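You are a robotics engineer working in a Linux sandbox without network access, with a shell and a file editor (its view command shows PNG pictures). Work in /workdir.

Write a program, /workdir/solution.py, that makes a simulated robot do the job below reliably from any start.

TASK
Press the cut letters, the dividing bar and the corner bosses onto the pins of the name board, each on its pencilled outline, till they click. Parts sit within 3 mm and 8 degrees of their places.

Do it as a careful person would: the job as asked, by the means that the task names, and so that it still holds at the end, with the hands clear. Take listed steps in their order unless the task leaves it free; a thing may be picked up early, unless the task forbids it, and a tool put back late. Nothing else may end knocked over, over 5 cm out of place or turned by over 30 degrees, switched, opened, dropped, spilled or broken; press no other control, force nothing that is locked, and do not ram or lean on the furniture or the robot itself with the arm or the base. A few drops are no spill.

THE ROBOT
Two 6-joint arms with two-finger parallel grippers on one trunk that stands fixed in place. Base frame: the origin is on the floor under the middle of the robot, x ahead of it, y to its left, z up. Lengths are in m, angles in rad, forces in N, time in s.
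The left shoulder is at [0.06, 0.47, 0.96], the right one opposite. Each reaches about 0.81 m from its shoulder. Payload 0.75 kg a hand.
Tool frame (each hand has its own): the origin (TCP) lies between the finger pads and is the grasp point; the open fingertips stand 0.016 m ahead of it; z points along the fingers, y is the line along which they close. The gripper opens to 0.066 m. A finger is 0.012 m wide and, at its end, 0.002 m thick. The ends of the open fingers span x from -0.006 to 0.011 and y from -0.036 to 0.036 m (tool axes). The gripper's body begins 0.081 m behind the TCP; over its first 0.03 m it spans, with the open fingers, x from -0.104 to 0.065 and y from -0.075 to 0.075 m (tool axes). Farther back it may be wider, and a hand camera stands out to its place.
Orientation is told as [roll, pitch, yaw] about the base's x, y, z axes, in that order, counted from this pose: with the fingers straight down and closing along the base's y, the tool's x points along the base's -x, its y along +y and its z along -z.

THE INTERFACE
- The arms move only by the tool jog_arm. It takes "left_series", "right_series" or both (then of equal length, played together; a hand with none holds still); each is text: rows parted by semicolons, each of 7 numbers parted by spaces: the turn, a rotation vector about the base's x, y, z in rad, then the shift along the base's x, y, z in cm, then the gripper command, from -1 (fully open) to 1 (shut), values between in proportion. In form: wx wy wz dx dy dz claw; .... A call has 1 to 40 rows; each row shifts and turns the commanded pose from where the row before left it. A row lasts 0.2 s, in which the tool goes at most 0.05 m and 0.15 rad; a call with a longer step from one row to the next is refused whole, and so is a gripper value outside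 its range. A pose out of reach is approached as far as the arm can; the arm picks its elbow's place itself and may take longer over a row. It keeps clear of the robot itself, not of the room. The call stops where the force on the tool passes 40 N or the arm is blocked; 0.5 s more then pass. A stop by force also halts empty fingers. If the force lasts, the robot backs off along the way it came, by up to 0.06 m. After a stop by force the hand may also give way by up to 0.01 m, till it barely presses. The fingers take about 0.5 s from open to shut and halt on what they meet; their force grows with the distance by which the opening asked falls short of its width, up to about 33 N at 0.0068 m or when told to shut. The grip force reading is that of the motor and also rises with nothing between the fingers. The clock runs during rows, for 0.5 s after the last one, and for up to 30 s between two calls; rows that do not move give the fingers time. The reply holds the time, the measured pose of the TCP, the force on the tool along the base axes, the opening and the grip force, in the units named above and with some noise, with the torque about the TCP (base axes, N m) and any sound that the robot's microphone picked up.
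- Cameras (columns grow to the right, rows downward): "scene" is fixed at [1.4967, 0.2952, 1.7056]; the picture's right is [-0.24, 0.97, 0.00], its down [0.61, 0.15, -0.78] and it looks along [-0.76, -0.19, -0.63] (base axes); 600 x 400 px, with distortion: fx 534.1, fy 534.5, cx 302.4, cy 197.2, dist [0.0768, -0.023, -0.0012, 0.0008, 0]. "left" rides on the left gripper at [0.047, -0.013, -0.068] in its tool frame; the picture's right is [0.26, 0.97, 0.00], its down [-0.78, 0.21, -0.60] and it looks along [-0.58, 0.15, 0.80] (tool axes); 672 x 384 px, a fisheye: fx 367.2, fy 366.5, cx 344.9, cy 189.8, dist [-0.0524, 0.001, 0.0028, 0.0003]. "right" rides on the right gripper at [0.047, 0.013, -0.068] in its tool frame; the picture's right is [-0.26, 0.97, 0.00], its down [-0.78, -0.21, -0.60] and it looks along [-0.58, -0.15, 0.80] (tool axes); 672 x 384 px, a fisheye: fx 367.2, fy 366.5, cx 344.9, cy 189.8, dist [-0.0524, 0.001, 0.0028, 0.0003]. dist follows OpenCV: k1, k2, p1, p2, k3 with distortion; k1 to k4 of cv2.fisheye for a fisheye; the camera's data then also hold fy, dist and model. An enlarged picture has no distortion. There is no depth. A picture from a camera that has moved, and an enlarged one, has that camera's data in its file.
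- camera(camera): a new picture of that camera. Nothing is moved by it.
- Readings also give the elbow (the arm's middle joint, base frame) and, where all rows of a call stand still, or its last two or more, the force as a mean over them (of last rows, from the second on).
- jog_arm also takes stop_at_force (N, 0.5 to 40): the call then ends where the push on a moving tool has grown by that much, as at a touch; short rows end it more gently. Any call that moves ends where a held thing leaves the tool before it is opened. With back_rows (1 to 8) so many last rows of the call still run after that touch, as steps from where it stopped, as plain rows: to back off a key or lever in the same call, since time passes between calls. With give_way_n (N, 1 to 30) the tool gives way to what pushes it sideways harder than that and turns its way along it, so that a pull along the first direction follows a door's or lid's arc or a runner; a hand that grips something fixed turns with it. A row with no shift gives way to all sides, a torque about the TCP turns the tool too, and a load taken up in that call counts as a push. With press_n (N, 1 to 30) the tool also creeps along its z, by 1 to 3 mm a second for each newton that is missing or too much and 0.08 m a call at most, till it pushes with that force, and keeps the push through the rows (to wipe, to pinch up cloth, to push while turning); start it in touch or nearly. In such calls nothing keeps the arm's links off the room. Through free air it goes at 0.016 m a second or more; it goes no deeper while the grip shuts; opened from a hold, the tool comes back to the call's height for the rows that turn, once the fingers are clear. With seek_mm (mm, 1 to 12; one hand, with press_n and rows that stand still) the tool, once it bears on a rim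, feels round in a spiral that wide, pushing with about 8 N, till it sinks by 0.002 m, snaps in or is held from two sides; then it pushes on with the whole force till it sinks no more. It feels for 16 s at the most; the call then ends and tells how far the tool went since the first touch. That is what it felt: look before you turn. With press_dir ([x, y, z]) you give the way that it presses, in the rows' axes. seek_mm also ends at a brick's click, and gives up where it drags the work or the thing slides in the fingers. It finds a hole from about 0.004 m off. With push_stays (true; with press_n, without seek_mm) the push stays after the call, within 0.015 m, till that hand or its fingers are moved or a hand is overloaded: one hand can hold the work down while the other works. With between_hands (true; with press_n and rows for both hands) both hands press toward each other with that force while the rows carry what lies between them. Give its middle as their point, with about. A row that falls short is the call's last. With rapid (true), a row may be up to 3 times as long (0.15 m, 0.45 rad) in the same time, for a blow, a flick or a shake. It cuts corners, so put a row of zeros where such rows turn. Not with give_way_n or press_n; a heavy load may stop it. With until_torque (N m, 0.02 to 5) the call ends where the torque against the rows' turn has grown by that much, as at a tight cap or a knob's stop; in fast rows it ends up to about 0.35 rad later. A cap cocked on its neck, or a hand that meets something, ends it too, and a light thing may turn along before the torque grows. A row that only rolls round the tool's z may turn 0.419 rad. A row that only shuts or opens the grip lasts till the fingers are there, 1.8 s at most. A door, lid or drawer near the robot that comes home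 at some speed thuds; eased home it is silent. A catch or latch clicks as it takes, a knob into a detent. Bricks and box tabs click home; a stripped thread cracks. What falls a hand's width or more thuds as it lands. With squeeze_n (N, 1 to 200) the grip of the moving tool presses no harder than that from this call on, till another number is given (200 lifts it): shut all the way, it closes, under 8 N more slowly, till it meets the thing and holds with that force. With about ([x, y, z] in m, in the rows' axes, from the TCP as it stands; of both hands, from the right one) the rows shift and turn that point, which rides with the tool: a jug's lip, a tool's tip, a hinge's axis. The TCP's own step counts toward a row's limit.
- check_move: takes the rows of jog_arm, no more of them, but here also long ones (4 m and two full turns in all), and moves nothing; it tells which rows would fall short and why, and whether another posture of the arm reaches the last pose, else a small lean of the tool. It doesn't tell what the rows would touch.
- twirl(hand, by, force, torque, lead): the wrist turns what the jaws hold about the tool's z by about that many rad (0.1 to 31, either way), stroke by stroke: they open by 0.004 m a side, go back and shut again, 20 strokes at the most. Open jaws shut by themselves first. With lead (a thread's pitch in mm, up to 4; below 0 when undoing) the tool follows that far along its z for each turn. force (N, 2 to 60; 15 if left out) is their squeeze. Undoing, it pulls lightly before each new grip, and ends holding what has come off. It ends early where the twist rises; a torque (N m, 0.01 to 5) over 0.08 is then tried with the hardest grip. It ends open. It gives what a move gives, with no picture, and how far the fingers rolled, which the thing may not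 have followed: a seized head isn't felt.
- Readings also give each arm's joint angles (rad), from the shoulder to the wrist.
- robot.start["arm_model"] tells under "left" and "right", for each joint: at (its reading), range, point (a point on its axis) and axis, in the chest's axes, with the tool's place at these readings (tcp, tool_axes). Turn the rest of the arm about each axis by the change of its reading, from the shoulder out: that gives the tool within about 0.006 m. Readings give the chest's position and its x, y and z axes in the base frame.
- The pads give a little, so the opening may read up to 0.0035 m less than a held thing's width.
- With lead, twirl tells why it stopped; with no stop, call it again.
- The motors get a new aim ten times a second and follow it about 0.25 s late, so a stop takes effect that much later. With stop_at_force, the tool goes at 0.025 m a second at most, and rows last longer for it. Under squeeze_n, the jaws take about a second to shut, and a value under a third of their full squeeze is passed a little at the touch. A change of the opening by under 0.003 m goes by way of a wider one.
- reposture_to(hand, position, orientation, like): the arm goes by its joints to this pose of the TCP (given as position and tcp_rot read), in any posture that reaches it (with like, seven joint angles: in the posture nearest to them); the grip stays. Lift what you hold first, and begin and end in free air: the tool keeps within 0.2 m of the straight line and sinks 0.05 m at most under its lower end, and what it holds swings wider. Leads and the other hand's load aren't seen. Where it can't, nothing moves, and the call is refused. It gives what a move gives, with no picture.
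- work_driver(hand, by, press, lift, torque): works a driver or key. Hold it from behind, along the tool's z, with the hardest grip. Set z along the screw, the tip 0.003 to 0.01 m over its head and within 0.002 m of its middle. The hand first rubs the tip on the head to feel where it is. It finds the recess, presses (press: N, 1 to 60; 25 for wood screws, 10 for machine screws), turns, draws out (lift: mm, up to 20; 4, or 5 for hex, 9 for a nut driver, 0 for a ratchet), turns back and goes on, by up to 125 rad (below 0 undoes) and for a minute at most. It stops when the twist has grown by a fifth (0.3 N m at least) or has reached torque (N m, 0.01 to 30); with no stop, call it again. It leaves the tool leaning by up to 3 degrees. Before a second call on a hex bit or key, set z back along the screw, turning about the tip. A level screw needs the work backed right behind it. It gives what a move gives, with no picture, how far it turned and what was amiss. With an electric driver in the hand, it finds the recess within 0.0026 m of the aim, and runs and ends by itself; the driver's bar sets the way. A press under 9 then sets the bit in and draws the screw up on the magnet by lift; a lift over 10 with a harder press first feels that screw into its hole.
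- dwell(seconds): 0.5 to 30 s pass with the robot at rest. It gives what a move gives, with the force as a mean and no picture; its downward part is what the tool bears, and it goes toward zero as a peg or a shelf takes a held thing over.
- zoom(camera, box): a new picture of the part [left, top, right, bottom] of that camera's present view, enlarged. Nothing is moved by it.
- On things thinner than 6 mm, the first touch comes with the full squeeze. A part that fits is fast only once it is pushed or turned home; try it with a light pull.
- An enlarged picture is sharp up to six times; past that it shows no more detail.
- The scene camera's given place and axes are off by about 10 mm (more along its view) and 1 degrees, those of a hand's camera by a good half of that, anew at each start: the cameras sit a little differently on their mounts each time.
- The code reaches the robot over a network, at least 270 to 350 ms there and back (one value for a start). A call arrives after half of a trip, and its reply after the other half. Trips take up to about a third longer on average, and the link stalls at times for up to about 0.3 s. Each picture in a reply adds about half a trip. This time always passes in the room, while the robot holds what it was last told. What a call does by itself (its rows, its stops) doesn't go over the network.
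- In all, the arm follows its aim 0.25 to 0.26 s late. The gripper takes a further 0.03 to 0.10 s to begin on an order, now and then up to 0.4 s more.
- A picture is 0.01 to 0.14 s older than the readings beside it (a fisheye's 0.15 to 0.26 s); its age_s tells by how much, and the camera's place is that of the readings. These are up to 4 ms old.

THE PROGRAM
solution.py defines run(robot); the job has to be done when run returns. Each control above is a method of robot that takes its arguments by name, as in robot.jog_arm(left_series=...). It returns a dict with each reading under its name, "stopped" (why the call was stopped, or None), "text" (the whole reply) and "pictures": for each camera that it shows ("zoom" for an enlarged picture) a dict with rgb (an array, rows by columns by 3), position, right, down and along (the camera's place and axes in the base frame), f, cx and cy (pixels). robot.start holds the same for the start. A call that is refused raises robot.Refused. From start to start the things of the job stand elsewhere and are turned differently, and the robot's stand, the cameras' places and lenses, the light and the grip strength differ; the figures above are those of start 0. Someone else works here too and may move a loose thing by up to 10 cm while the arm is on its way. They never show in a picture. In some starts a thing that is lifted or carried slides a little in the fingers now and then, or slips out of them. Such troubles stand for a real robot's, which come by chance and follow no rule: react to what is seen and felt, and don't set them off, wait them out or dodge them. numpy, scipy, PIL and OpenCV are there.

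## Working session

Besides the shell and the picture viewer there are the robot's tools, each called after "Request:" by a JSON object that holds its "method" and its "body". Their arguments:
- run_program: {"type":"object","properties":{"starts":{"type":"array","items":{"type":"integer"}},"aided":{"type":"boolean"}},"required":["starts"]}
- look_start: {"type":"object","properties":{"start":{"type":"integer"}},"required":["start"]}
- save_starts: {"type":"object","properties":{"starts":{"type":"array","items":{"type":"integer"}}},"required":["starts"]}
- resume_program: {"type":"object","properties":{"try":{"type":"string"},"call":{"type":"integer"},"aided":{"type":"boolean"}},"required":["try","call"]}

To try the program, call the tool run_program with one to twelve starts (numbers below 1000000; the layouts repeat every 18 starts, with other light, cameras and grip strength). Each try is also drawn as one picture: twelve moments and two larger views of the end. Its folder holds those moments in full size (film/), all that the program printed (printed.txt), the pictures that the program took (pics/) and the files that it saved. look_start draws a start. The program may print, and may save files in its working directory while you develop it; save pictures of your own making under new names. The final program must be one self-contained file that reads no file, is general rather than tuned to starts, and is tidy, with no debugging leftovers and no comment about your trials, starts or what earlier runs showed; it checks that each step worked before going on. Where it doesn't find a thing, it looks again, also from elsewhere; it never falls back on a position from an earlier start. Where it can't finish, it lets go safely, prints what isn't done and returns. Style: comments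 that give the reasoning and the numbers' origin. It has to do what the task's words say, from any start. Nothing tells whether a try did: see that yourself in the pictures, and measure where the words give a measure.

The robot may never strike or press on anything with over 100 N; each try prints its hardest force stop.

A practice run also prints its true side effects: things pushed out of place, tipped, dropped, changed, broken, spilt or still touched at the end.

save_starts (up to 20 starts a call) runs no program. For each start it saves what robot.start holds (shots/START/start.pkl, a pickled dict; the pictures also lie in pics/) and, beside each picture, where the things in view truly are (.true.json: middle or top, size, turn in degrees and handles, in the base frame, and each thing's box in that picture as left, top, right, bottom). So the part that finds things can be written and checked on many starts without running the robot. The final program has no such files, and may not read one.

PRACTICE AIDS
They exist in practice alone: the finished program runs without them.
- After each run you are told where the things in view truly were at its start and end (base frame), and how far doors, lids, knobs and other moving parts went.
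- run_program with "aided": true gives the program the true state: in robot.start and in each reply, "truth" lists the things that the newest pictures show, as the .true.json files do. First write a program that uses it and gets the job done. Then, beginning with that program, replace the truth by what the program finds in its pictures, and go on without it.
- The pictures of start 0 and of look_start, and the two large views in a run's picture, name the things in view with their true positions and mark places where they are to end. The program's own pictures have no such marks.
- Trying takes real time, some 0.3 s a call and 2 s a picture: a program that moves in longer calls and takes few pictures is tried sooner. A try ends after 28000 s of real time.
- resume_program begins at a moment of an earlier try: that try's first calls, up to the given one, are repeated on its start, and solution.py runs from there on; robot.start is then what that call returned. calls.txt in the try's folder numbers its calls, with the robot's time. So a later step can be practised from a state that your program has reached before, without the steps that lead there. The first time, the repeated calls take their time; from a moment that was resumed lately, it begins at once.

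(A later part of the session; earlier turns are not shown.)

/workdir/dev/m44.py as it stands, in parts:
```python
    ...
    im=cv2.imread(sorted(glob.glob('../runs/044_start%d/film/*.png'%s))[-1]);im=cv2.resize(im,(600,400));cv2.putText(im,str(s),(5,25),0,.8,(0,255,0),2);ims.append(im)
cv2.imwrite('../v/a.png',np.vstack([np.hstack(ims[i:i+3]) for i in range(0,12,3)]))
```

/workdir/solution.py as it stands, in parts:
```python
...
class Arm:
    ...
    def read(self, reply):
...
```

View /workdir/v/a.png

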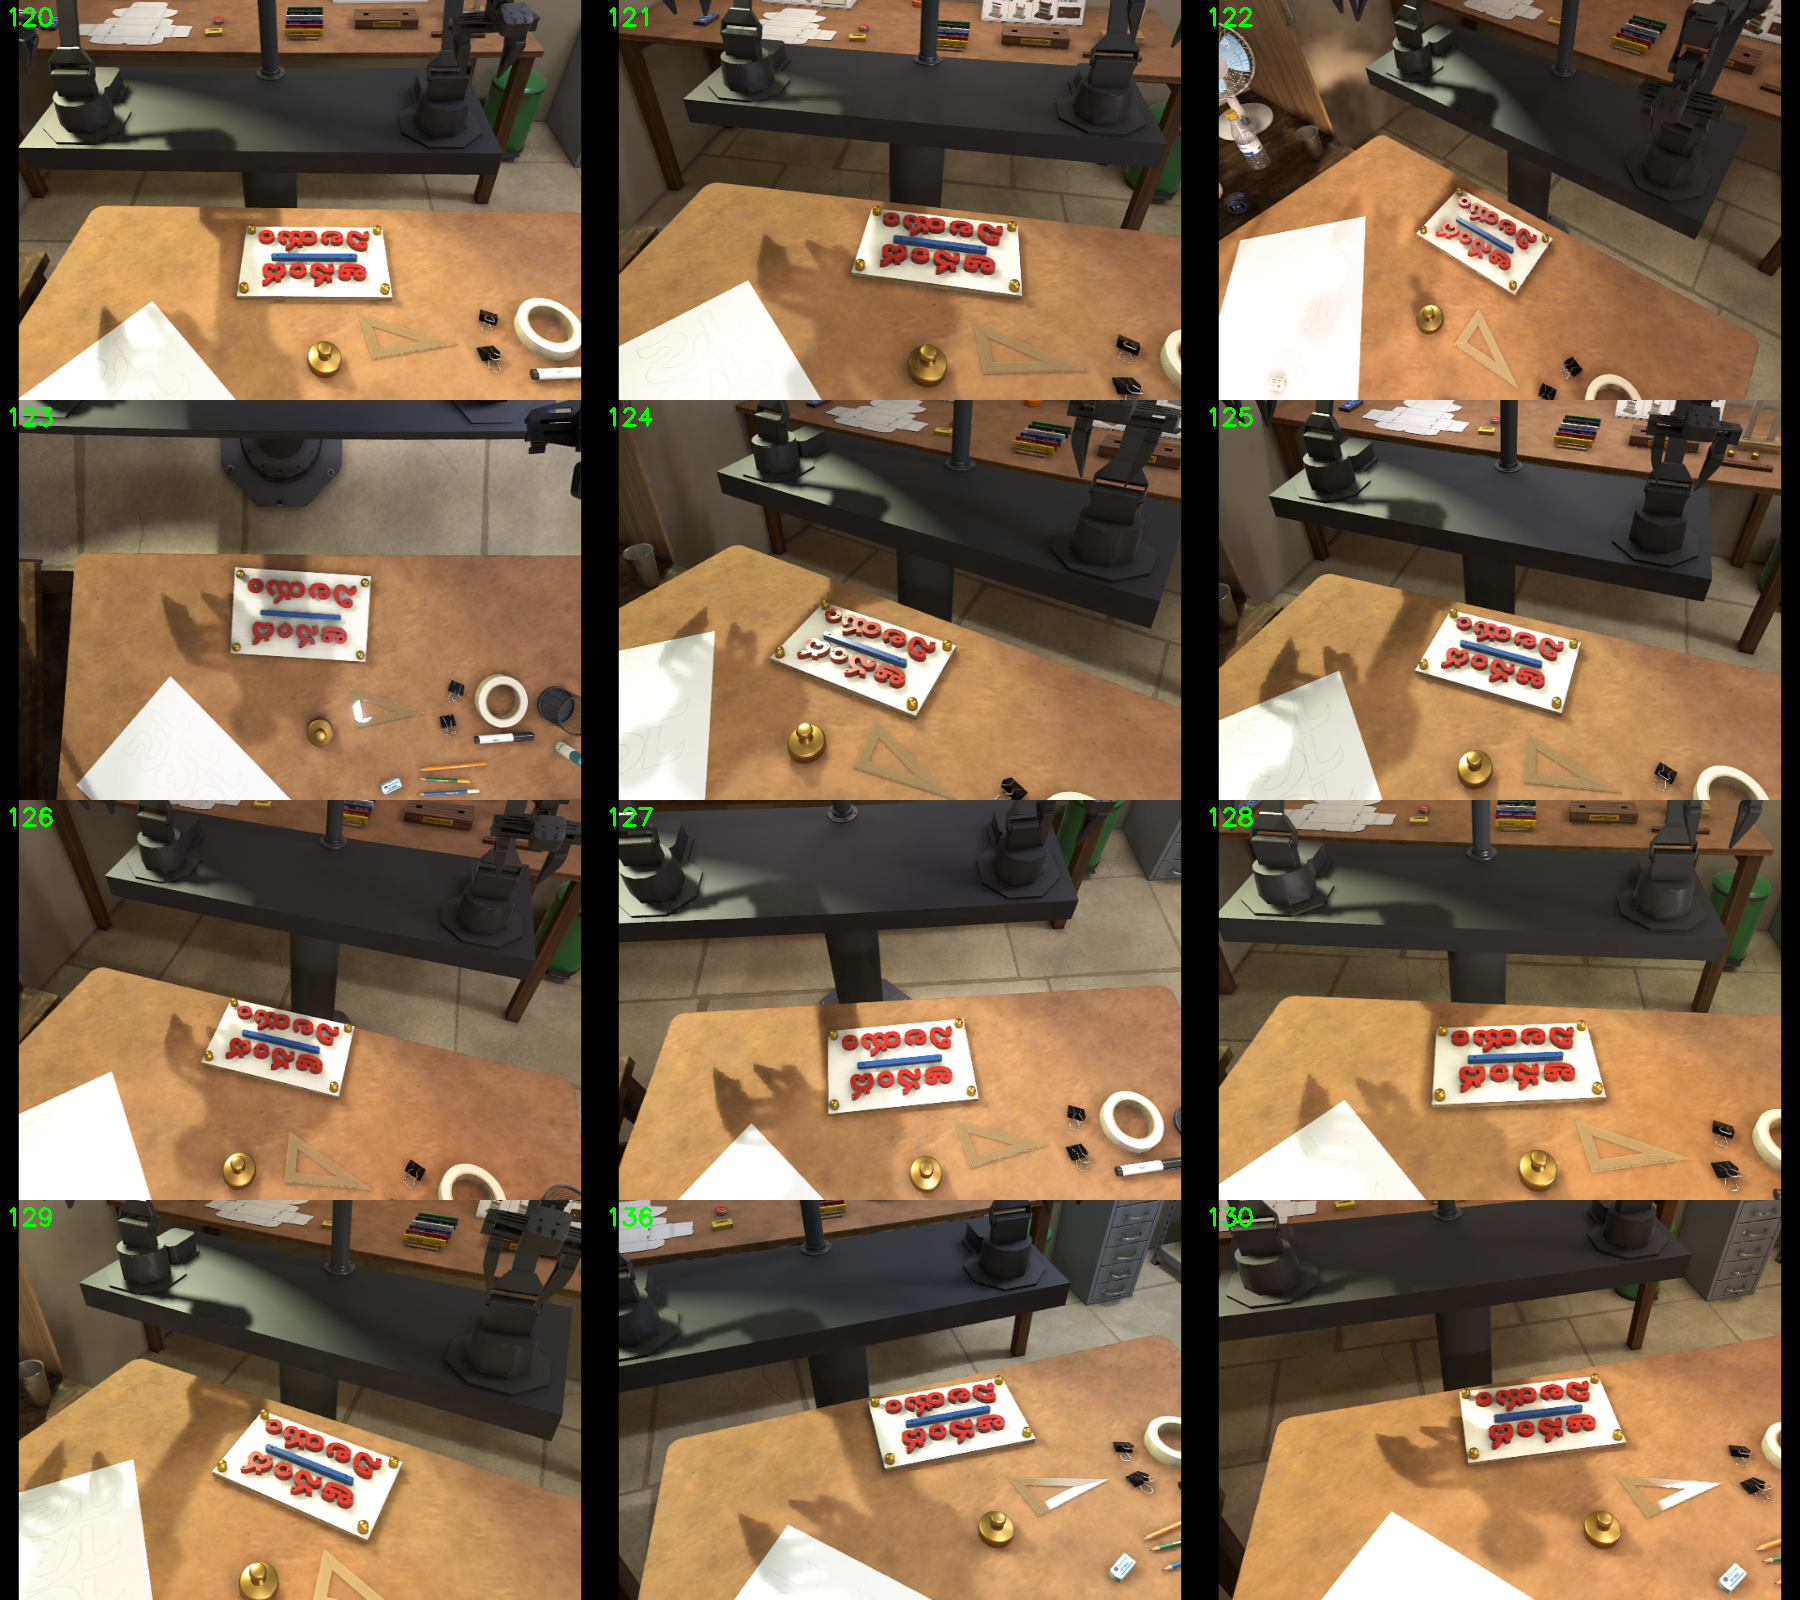

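Request:
{"method": "run_program", "body": {"starts": [131,132,133,134,135,137]}}

```text
start 131: the program ran to its end; ended at 1491 s after 938 calls; force stops 0; side effects: none; picture: runs/045_start131/film.png
truly, at the start (base frame, m): name board middle [0.51, 0.082, 0.75], turned -95.0 degrees; cut letter middle [0.468, -0.229, 0.746], turned -122.0 degrees; cut letter middle [0.543, 0.505, 0.746], turned 94.0 degrees; cut letter middle [0.59, -0.402, 0.746], turned 144.0 degrees; cut letter middle [0.498, -0.136, 0.746], turned -77.0 degrees; cut letter middle [0.634, -0.166, 0.746], turned 82.0 degrees; cut letter middle [0.492, 0.352, 0.746], turned -76.0 degrees; cut letter middle [0.627, 0.307, 0.746], turned -12.0 degrees; cut letter middle [0.432, 0.354, 0.746], turned 95.0 degrees; dividing bar middle [0.506, -0.302, 0.746], turned -8.0 degrees; corner boss middle [0.429, -0.119, 0.748], turned -97.0 degrees; corner boss middle [0.42, -0.161, 0.748], turned -173.0 degrees; corner boss middle [0.586, 0.372, 0.748], turned -143.0 degrees; corner boss middle [0.69, 0.379, 0.748], turned 130.0 degrees
truly, at the end (base frame, m): name board middle [0.501, 0.084, 0.75], turned -96.0 degrees; cut letter middle [0.549, 0.161, 0.758], turned -96.0 degrees; cut letter middle [0.55, 0.096, 0.758], turned -96.0 degrees; cut letter middle [0.534, 0.046, 0.758], turned -95.0 degrees; cut letter middle [0.539, -0.006, 0.758], turned -96.0 degrees; cut letter middle [0.465, 0.189, 0.758], turned -96.0 degrees; cut letter middle [0.451, 0.131, 0.758], turned -96.0 degrees; cut letter middle [0.451, 0.051, 0.758], turned -96.0 degrees; cut letter middle [0.433, -0.019, 0.758], turned 85.0 degrees; dividing bar middle [0.501, 0.084, 0.758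], turned 84.0 degrees; corner boss middle [0.566, -0.07, 0.761], turned -91.0 degrees; corner boss middle [0.406, -0.053, 0.761], turned 172.0 degrees; corner boss middle [0.437, 0.238, 0.761], turned -141.0 degrees; corner boss middle [0.596, 0.221, 0.761], turned 113.0 degrees
truly, parts that move: clip jaw turns from 0 (shut) to 40 (open) degrees: -0 at the start, -0 to -0 on the way, -0 at the end
All 13 parts are pressed on.

start 132: the program ran to its end; ended at 1507 s after 857 calls; force stops 0; side effects: none; picture: runs/045_start132/film.png
truly, at the start (base frame, m): name board middle [0.513, 0.095, 0.75], turned -86.0 degrees; cut letter middle [0.449, -0.121, 0.746], turned -69.0 degrees; cut letter middle [0.693, 0.274, 0.748], turned -173.0 degrees; cut letter middle [0.64, -0.348, 0.746], turned 109.0 degrees; cut letter middle [0.652, -0.115, 0.746], turned -5.0 degrees; cut letter middle [0.422, -0.39, 0.746], turned 19.0 degrees; cut letter middle [0.42, 0.396, 0.746], turned 174.0 degrees; cut letter middle [0.509, 0.331, 0.746], turned 87.0 degrees; cut letter middle [0.537, 0.511, 0.746], turned -62.0 degrees; dividing bar middle [0.515, -0.285, 0.746], turned 0.0 degrees; corner boss middle [0.536, -0.115, 0.748], turned 11.0 degrees; corner boss middle [0.652, -0.187, 0.748], turned -89.0 degrees; corner boss middle [0.691, 0.374, 0.748], turned -154.0 degrees; corner boss middle [0.608, 0.369, 0.748], turned -89.0 degrees
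truly, at the end (base frame, m): name board middle [0.49, 0.107, 0.75], turned -85.0 degrees; cut letter middle [0.522, 0.191, 0.758], turned -86.0 degrees; cut letter middle [0.535, 0.128, 0.758], turned -85.0 degrees; cut letter middle [0.529, 0.075, 0.758], turned 95.0 degrees; cut letter middle [0.543, 0.025, 0.758], turned -85.0 degrees; cut letter middle [0.434, 0.204, 0.758], turned -85.0 degrees; cut letter middle [0.432, 0.143, 0.758], turned -85.0 degrees; cut letter middle [0.446, 0.065, 0.758], turned -85.0 degrees; cut letter middle [0.441, -0.007, 0.758], turned -86.0 degrees; dividing bar middle [0.49, 0.107, 0.758], turned -85.0 degrees; corner boss middle [0.422, -0.045, 0.761], turned 15.0 degrees; corner boss middle [0.581, -0.032, 0.761], turned -75.0 degrees; corner boss middle [0.557, 0.259, 0.761], turned -167.0 degrees; corner boss middle [0.398, 0.246, 0.761], turned -135.0 degrees
truly, parts that move: clip jaw turns from 0 (shut) to 40 (open) degrees: -0 at the start, -0 to -0 on the way, -0 at the end
Trying again: the left camera shows no la where it was.
All 13 parts are pressed on.

start 133: the program ran to its end; ended at 1494 s after 885 calls; force stops 0; side effects: none; picture: runs/045_start133/film.png
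truly, at the start (base frame, m): name board middle [0.503, 0.079, 0.75], turned 94.0 degrees; cut letter middle [0.478, -0.21, 0.746], turned -84.0 degrees; cut letter middle [0.471, 0.515, 0.746], turned 7.0 degrees; cut letter middle [0.549, -0.216, 0.746], turned -79.0 degrees; cut letter middle [0.55, -0.135, 0.746], turned -86.0 degrees; cut letter middle [0.664, -0.097, 0.746], turned -17.0 degrees; cut letter middle [0.423, 0.372, 0.746], turned -63.0 degrees; cut letter middle [0.525, 0.381, 0.746], turned -169.0 degrees; cut letter middle [0.652, 0.346, 0.746], turned -77.0 degrees; dividing bar middle [0.488, -0.332, 0.746], turned -138.0 degrees; corner boss middle [0.451, -0.129, 0.748], turned -23.0 degrees; corner boss middle [0.627, -0.271, 0.748], turned -103.0 degrees; corner boss middle [0.522, 0.29, 0.748], turned -76.0 degrees; corner boss middle [0.551, 0.46, 0.748], turned 103.0 degrees
truly, at the end (base frame, m): name board middle [0.48, 0.051, 0.75], turned 93.0 degrees; cut letter middle [0.445, -0.032, 0.758], turned 93.0 degrees; cut letter middle [0.434, 0.032, 0.758], turned 93.0 degrees; cut letter middle [0.442, 0.084, 0.758], turned -88.0 degrees; cut letter middle [0.429, 0.135, 0.758], turned 93.0 degrees; cut letter middle [0.533, -0.047, 0.758], turned 93.0 degrees; cut letter middle [0.537, 0.013, 0.758], turned 93.0 degrees; cut letter middle [0.525, 0.092, 0.758], turned 93.0 degrees; cut letter middle [0.532, 0.163, 0.758], turned -86.0 degrees; dividing bar middle [0.48, 0.051, 0.758], turned -87.0 degrees; corner boss middle [0.407, -0.098, 0.761], turned -15.0 degrees; corner boss middle [0.567, -0.091, 0.761], turned -81.0 degrees; corner boss middle [0.553, 0.201, 0.761], turned -103.0 degrees; corner boss middle [0.393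, 0.193, 0.761], turned 76.0 degrees
truly, parts that move: clip jaw turns from 0 (shut) to 40 (open) degrees: -0 at the start, -0 to -0 on the way, -0 at the end
All 13 parts are pressed on.

start 134: the program ran to its end; ended at 1596 s after 949 calls; force stops 0; side effects: none; picture: runs/045_start134/film.png
truly, at the start (base frame, m): name board middle [0.535, 0.09, 0.75], turned -90.0 degrees; cut letter middle [0.667, -0.328, 0.746], turned 115.0 degrees; cut letter middle [0.461, 0.381, 0.746], turned -19.0 degrees; cut letter middle [0.606, -0.223, 0.746], turned -84.0 degrees; cut letter middle [0.513, -0.162, 0.746], turned -98.0 degrees; cut letter middle [0.638, -0.117, 0.746], turned -79.0 degrees; cut letter middle [0.483, 0.467, 0.746], turned 119.0 degrees; cut letter middle [0.573, 0.361, 0.746], turned -83.0 degrees; cut letter middle [0.574, 0.457, 0.746], turned 16.0 degrees; dividing bar middle [0.466, -0.367, 0.746], turned -154.0 degrees; corner boss middle [0.413, -0.117, 0.748], turned -26.0 degrees; corner boss middle [0.601, -0.276, 0.748], turned 149.0 degrees; corner boss middle [0.633, 0.295, 0.748], turned 63.0 degrees; corner boss middle [0.448, 0.299, 0.748], turned 132.0 degrees; set square middle [0.693, 0.276, 0.741], turned 102.0 degrees
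truly, at the end (base frame, m): name board middle [0.507, 0.073, 0.75], turned -89.0 degrees; cut letter middle [0.545, 0.155, 0.758], turned -90.0 degrees; cut letter middle [0.553, 0.091, 0.758], turned -90.0 degrees; cut letter middle [0.45, -0.037, 0.758], turned -90.0 degrees; cut letter middle [0.555, -0.012, 0.758], turned -89.0 degrees; cut letter middle [0.458, 0.173, 0.758], turned -89.0 degrees; cut letter middle [0.451, 0.113, 0.758], turned -90.0 degrees; cut letter middle [0.46, 0.034, 0.758], turned -89.0 degrees; cut letter middle [0.544, 0.039, 0.758], turned -89.0 degrees; dividing bar middle [0.507, 0.073, 0.758], turned -89.0 degrees; corner boss middle [0.428, -0.074, 0.761], turned -10.0 degrees; corner boss middle [0.588, -0.072, 0.761], turned 166.0 degrees; corner boss middle [0.585, 0.22, 0.761], turned 60.0 degrees; corner boss middle [0.425, 0.218, 0.761], turned 123.0 degrees
truly, parts that move: clip jaw turns from 0 (shut) to 40 (open) degrees: -0 at the start, -0 to -0 on the way, -0 at the end
Trying again: the left camera shows no la where it was.
All 13 parts are pressed on.

start 135: the program ran to its end; ended at 1478 s after 875 calls; force stops 0; side effects: none; picture: runs/045_start135/film.png
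truly, at the start (base frame, m): name board middle [0.51, 0.095, 0.75], turned -82.0 degrees; cut letter middle [0.485, -0.238, 0.746], turned -79.0 degrees; cut letter middle [0.456, 0.34, 0.746], turned -16.0 degrees; cut letter middle [0.605, -0.22, 0.746], turned 54.0 degrees; cut letter middle [0.506, -0.125, 0.746], turned -86.0 degrees; cut letter middle [0.621, -0.129, 0.746], turned -99.0 degrees; cut letter middle [0.477, 0.542, 0.746], turned 173.0 degrees; cut letter middle [0.574, 0.332, 0.746], turned -95.0 degrees; cut letter middle [0.535, 0.446, 0.746], turned -47.0 degrees; dividing bar middle [0.535, -0.333, 0.746], turned 5.0 degrees; corner boss middle [0.429, -0.158, 0.748], turned -60.0 degrees; corner boss middle [0.414, -0.201, 0.748], turned 29.0 degrees; corner boss middle [0.447, 0.438, 0.748], turned -153.0 degrees; corner boss middle [0.654, 0.239, 0.748], turned 5.0 degrees; set square middle [0.693, 0.276, 0.741], turned 102.0 degrees
truly, at the end (base frame, m): name board middle [0.483, 0.098, 0.75], turned -82.0 degrees; cut letter middle [0.51, 0.184, 0.758], turned -82.0 degrees; cut letter middle [0.527, 0.122, 0.758], turned -82.0 degrees; cut letter middle [0.525, 0.069, 0.758], turned 97.0 degrees; cut letter middle [0.542, 0.02, 0.758], turned -82.0 degrees; cut letter middle [0.422, 0.191, 0.758], turned -82.0 degrees; cut letter middle [0.423, 0.131, 0.758], turned -82.0 degrees; cut letter middle [0.443, 0.053, 0.758], turned -81.0 degrees; cut letter middle [0.443, -0.018, 0.758], turned -82.0 degrees; dividing bar middle [0.483, 0.098, 0.758], turned -82.0 degrees; corner boss middle [0.584, -0.035, 0.761], turned -31.0 degrees; corner boss middle [0.426, -0.058, 0.761], turned 7.0 degrees; corner boss middle [0.383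, 0.231, 0.761], turned 175.0 degrees; corner boss middle [0.541, 0.254, 0.761], turned -1.0 degrees
truly, parts that move: clip jaw turns from 0 (shut) to 40 (open) degrees: -0 at the start, -0 to -0 on the way, -0 at the end
All 13 parts are pressed on.

start 137: the program ran to its end; ended at 1678 s after 999 calls; force stops 0; side effects: none; picture: runs/045_start137/film.png
truly, at the start (base frame, m): name board middle [0.551, 0.123, 0.75], turned -88.0 degrees; cut letter middle [0.595, -0.173, 0.746], turned 100.0 degrees; cut letter middle [0.523, 0.489, 0.746], turned -131.0 degrees; cut letter middle [0.675, -0.17, 0.746], turned -157.0 degrees; cut letter middle [0.507, -0.115, 0.746], turned -117.0 degrees; cut letter middle [0.588, -0.399, 0.746], turned -4.0 degrees; cut letter middle [0.48, 0.359, 0.746], turned -170.0 degrees; cut letter middle [0.655, 0.351, 0.746], turned 163.0 degrees; cut letter middle [0.636, 0.517, 0.746], turned -18.0 degrees; dividing bar middle [0.6, -0.298, 0.746], turned 0.0 degrees; corner boss middle [0.653, -0.085, 0.748], turned -138.0 degrees; corner boss middle [0.477, -0.266, 0.748], turned 63.0 degrees; corner boss middle [0.575, 0.387, 0.748], turned 150.0 degrees; corner boss middle [0.46, 0.447, 0.748], turned -90.0 degrees
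truly, at the end (base frame, m): name board middle [0.524, 0.105, 0.75], turned -86.0 degrees; cut letter middle [0.557, 0.189, 0.758], turned -86.0 degrees; cut letter middle [0.57, 0.125, 0.758], turned -86.0 degrees; cut letter middle [0.475, -0.009, 0.758], turned -86.0 degrees; cut letter middle [0.577, 0.022, 0.758], turned -86.0 degrees; cut letter middle [0.469, 0.202, 0.758], turned -86.0 degrees; cut letter middle [0.467, 0.141, 0.758], turned -86.0 degrees; cut letter middle [0.48, 0.063, 0.758], turned -86.0 degrees; cut letter middle [0.563, 0.073, 0.758], turned -87.0 degrees; dividing bar middle [0.524, 0.105, 0.758], turned 94.0 degrees; corner boss middle [0.593, 0.256, 0.761], turned -62.0 degrees; corner boss middle [0.455, -0.047, 0.761], turned 95.0 degrees; corner boss middle [0.615, -0.035, 0.761], turned 69.0 degrees; corner boss middle [0.434, 0.244, 0.761], turned -117.0 degrees
truly, parts that move: clip jaw turns from 0 (shut) to 40 (open) degrees: -0 at the start, -0 to -0 on the way, -0 at the end
Trying again: the left arm stopped: stopped in row 7 (left hand): the held thing left the tool; the commanded pose is now the measured one.
All 13 parts are pressed on.
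```

```bash
cd /workdir/dev; python3 - <<'E'
import re
s=open('m44.py').read()
new='''D={
131:((510,82),"501 84 -96;549 161 -96;550 96 -96;534 46 -95;539 -6 -96;465 189 -96;451 131 -96;451 51 -96;433 -19 85;501 84 84;566 -70 0;406 -53 0;437 238 0;596 221 0"),
132:((513,95),"490 107 -85;522 191 -86;535 128 -85;529 75 95;543 25 -85;434 204 -85;432 143 -85;446 65 -85;441 -7 -86;490 107 -85;422 -45 0;581 -32 0;557 259 0;398 246 0"),
133:((503,79),"480 51 93;445 -32 93;434 32 93;442 84 -88;429 135 93;533 -47 93;537 13 93;525 92 93;532 163 -86;480 51 -87;407 -98 0;567 -91 0;553 201 0;393 193 0"),
134:((535,90),"507 73 -89;545 155 -90;553 91 -90;450 -37 -90;555 -12 -89;458 173 -89;451 113 -90;460 34 -89;544 39 -89;507 73 -89;428 -74 0;588 -72 0;585 220 0;425 218 0"),
135:((510,95),"483 98 -82;510 184 -82;527 122 -82;525 69 97;542 20 -82;422 191 -82;423 131 -82;443 53 -81;443 -18 -82;483 98 -82;584 -35 0;426 -58 0;383 231 0;541 254 0"),
137:((551,123),"524 105 -86;557 189 -86;570 125 -86;475 -9 -86;577 22 -86;469 202 -86;467 141 -86;480 63 -86;563 73 -87;524 105 94;593 256 0;455 -47 0;615 -35 0;434 244 0")}
'''
s=s[:s.index('D={')]+new+s[s.index('names='):]
open('m45.py','w').write(s.replace('044_','045_').replace('range(0,12,3)','range(0,6,3)'))
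E
python3 m45.py; cd ..; cmp solution.py dev/solution_044.py && cmp solution.py runs/045_start137/solution.py && echo "solution.py is the tested one"; cat runs/04[45]_start*/printed.txt | sort | uniq -c
```

```text
131 worst 0.9 mm 1.0 deg, 13 places; board moved 9 mm
132 worst 0.9 mm 0.7 deg, 13 places; board moved 26 mm
133 worst 0.9 mm 1.2 deg, 13 places; board moved 36 mm
134 worst 0.9 mm 0.7 deg, 13 places; board moved 33 mm
135 worst 1.1 mm 1.4 deg, 13 places; board moved 27 mm
137 worst 1.2 mm 1.2 deg, 13 places; board moved 32 mm
solution.py is the tested one
     18 All 13 parts are pressed on.
      1 Trying again: the fingers did not get down beside the la.
      1 Trying again: the left arm stopped: it fell short.
      1 Trying again: the left arm stopped: stopped in row 10 (left hand): the held thing left the tool; the commanded pose is now the measured one.
      2 Trying again: the left arm stopped: stopped in row 7 (left hand): the held thing left the tool; the commanded pose is now the measured one.
      2 Trying again: the left camera shows no la where it was.
      1 Trying again: the left camera shows no na where it was.
      1 Trying again: the left camera shows no ya where it was.
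      1 Trying again: the o was hard to pinch and has been drawn closer.
      1 Trying again: the right camera shows no board where it was.
```

View /workdir/v/a.png

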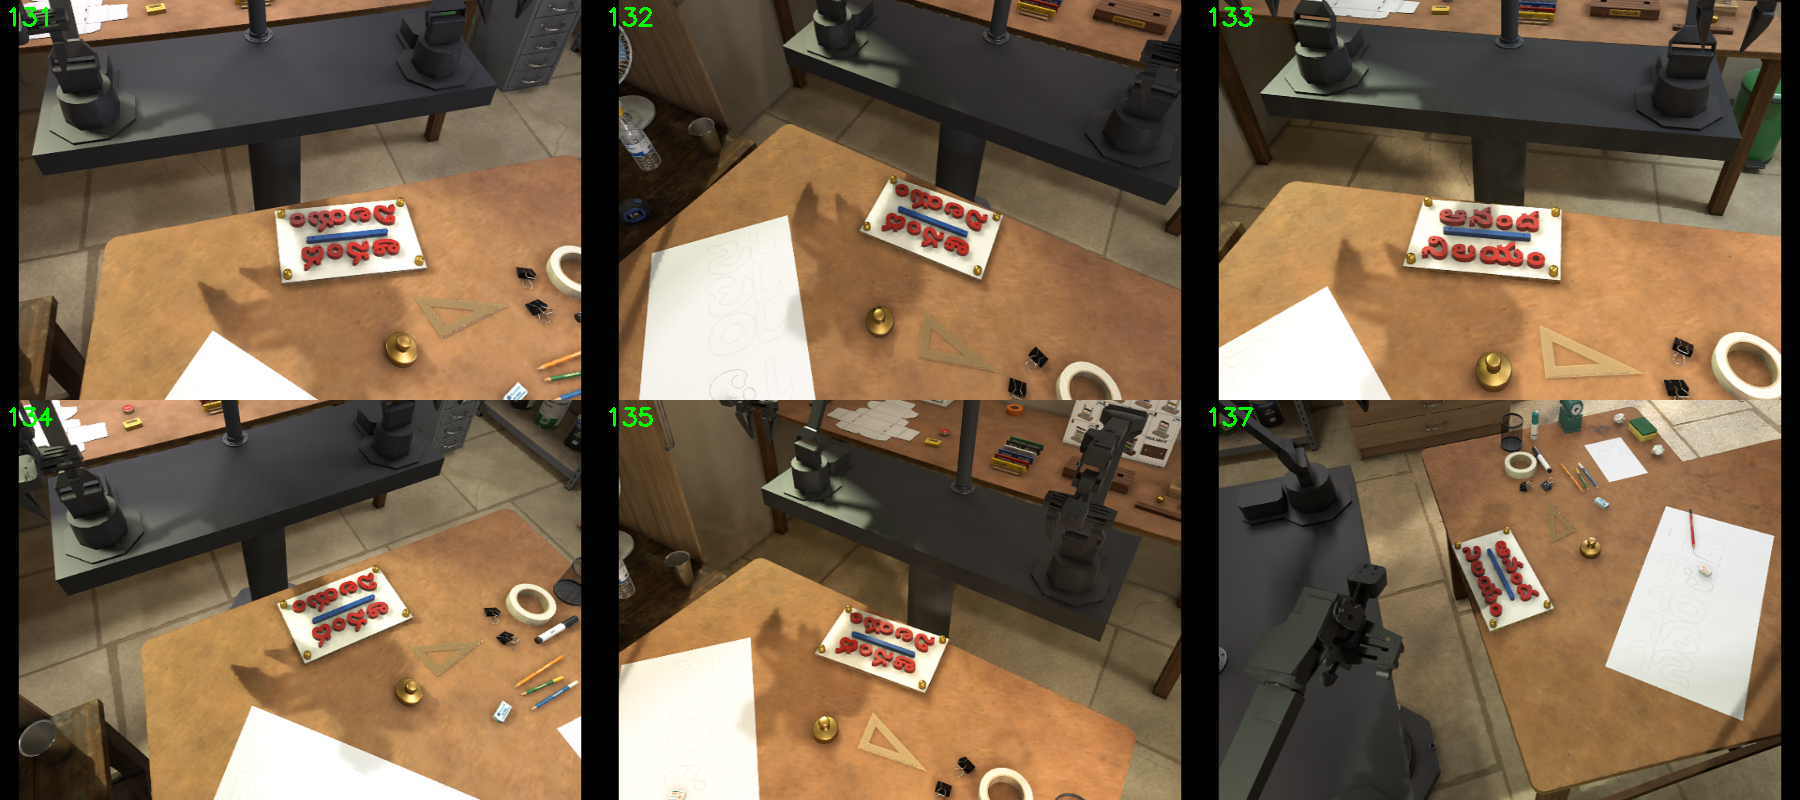

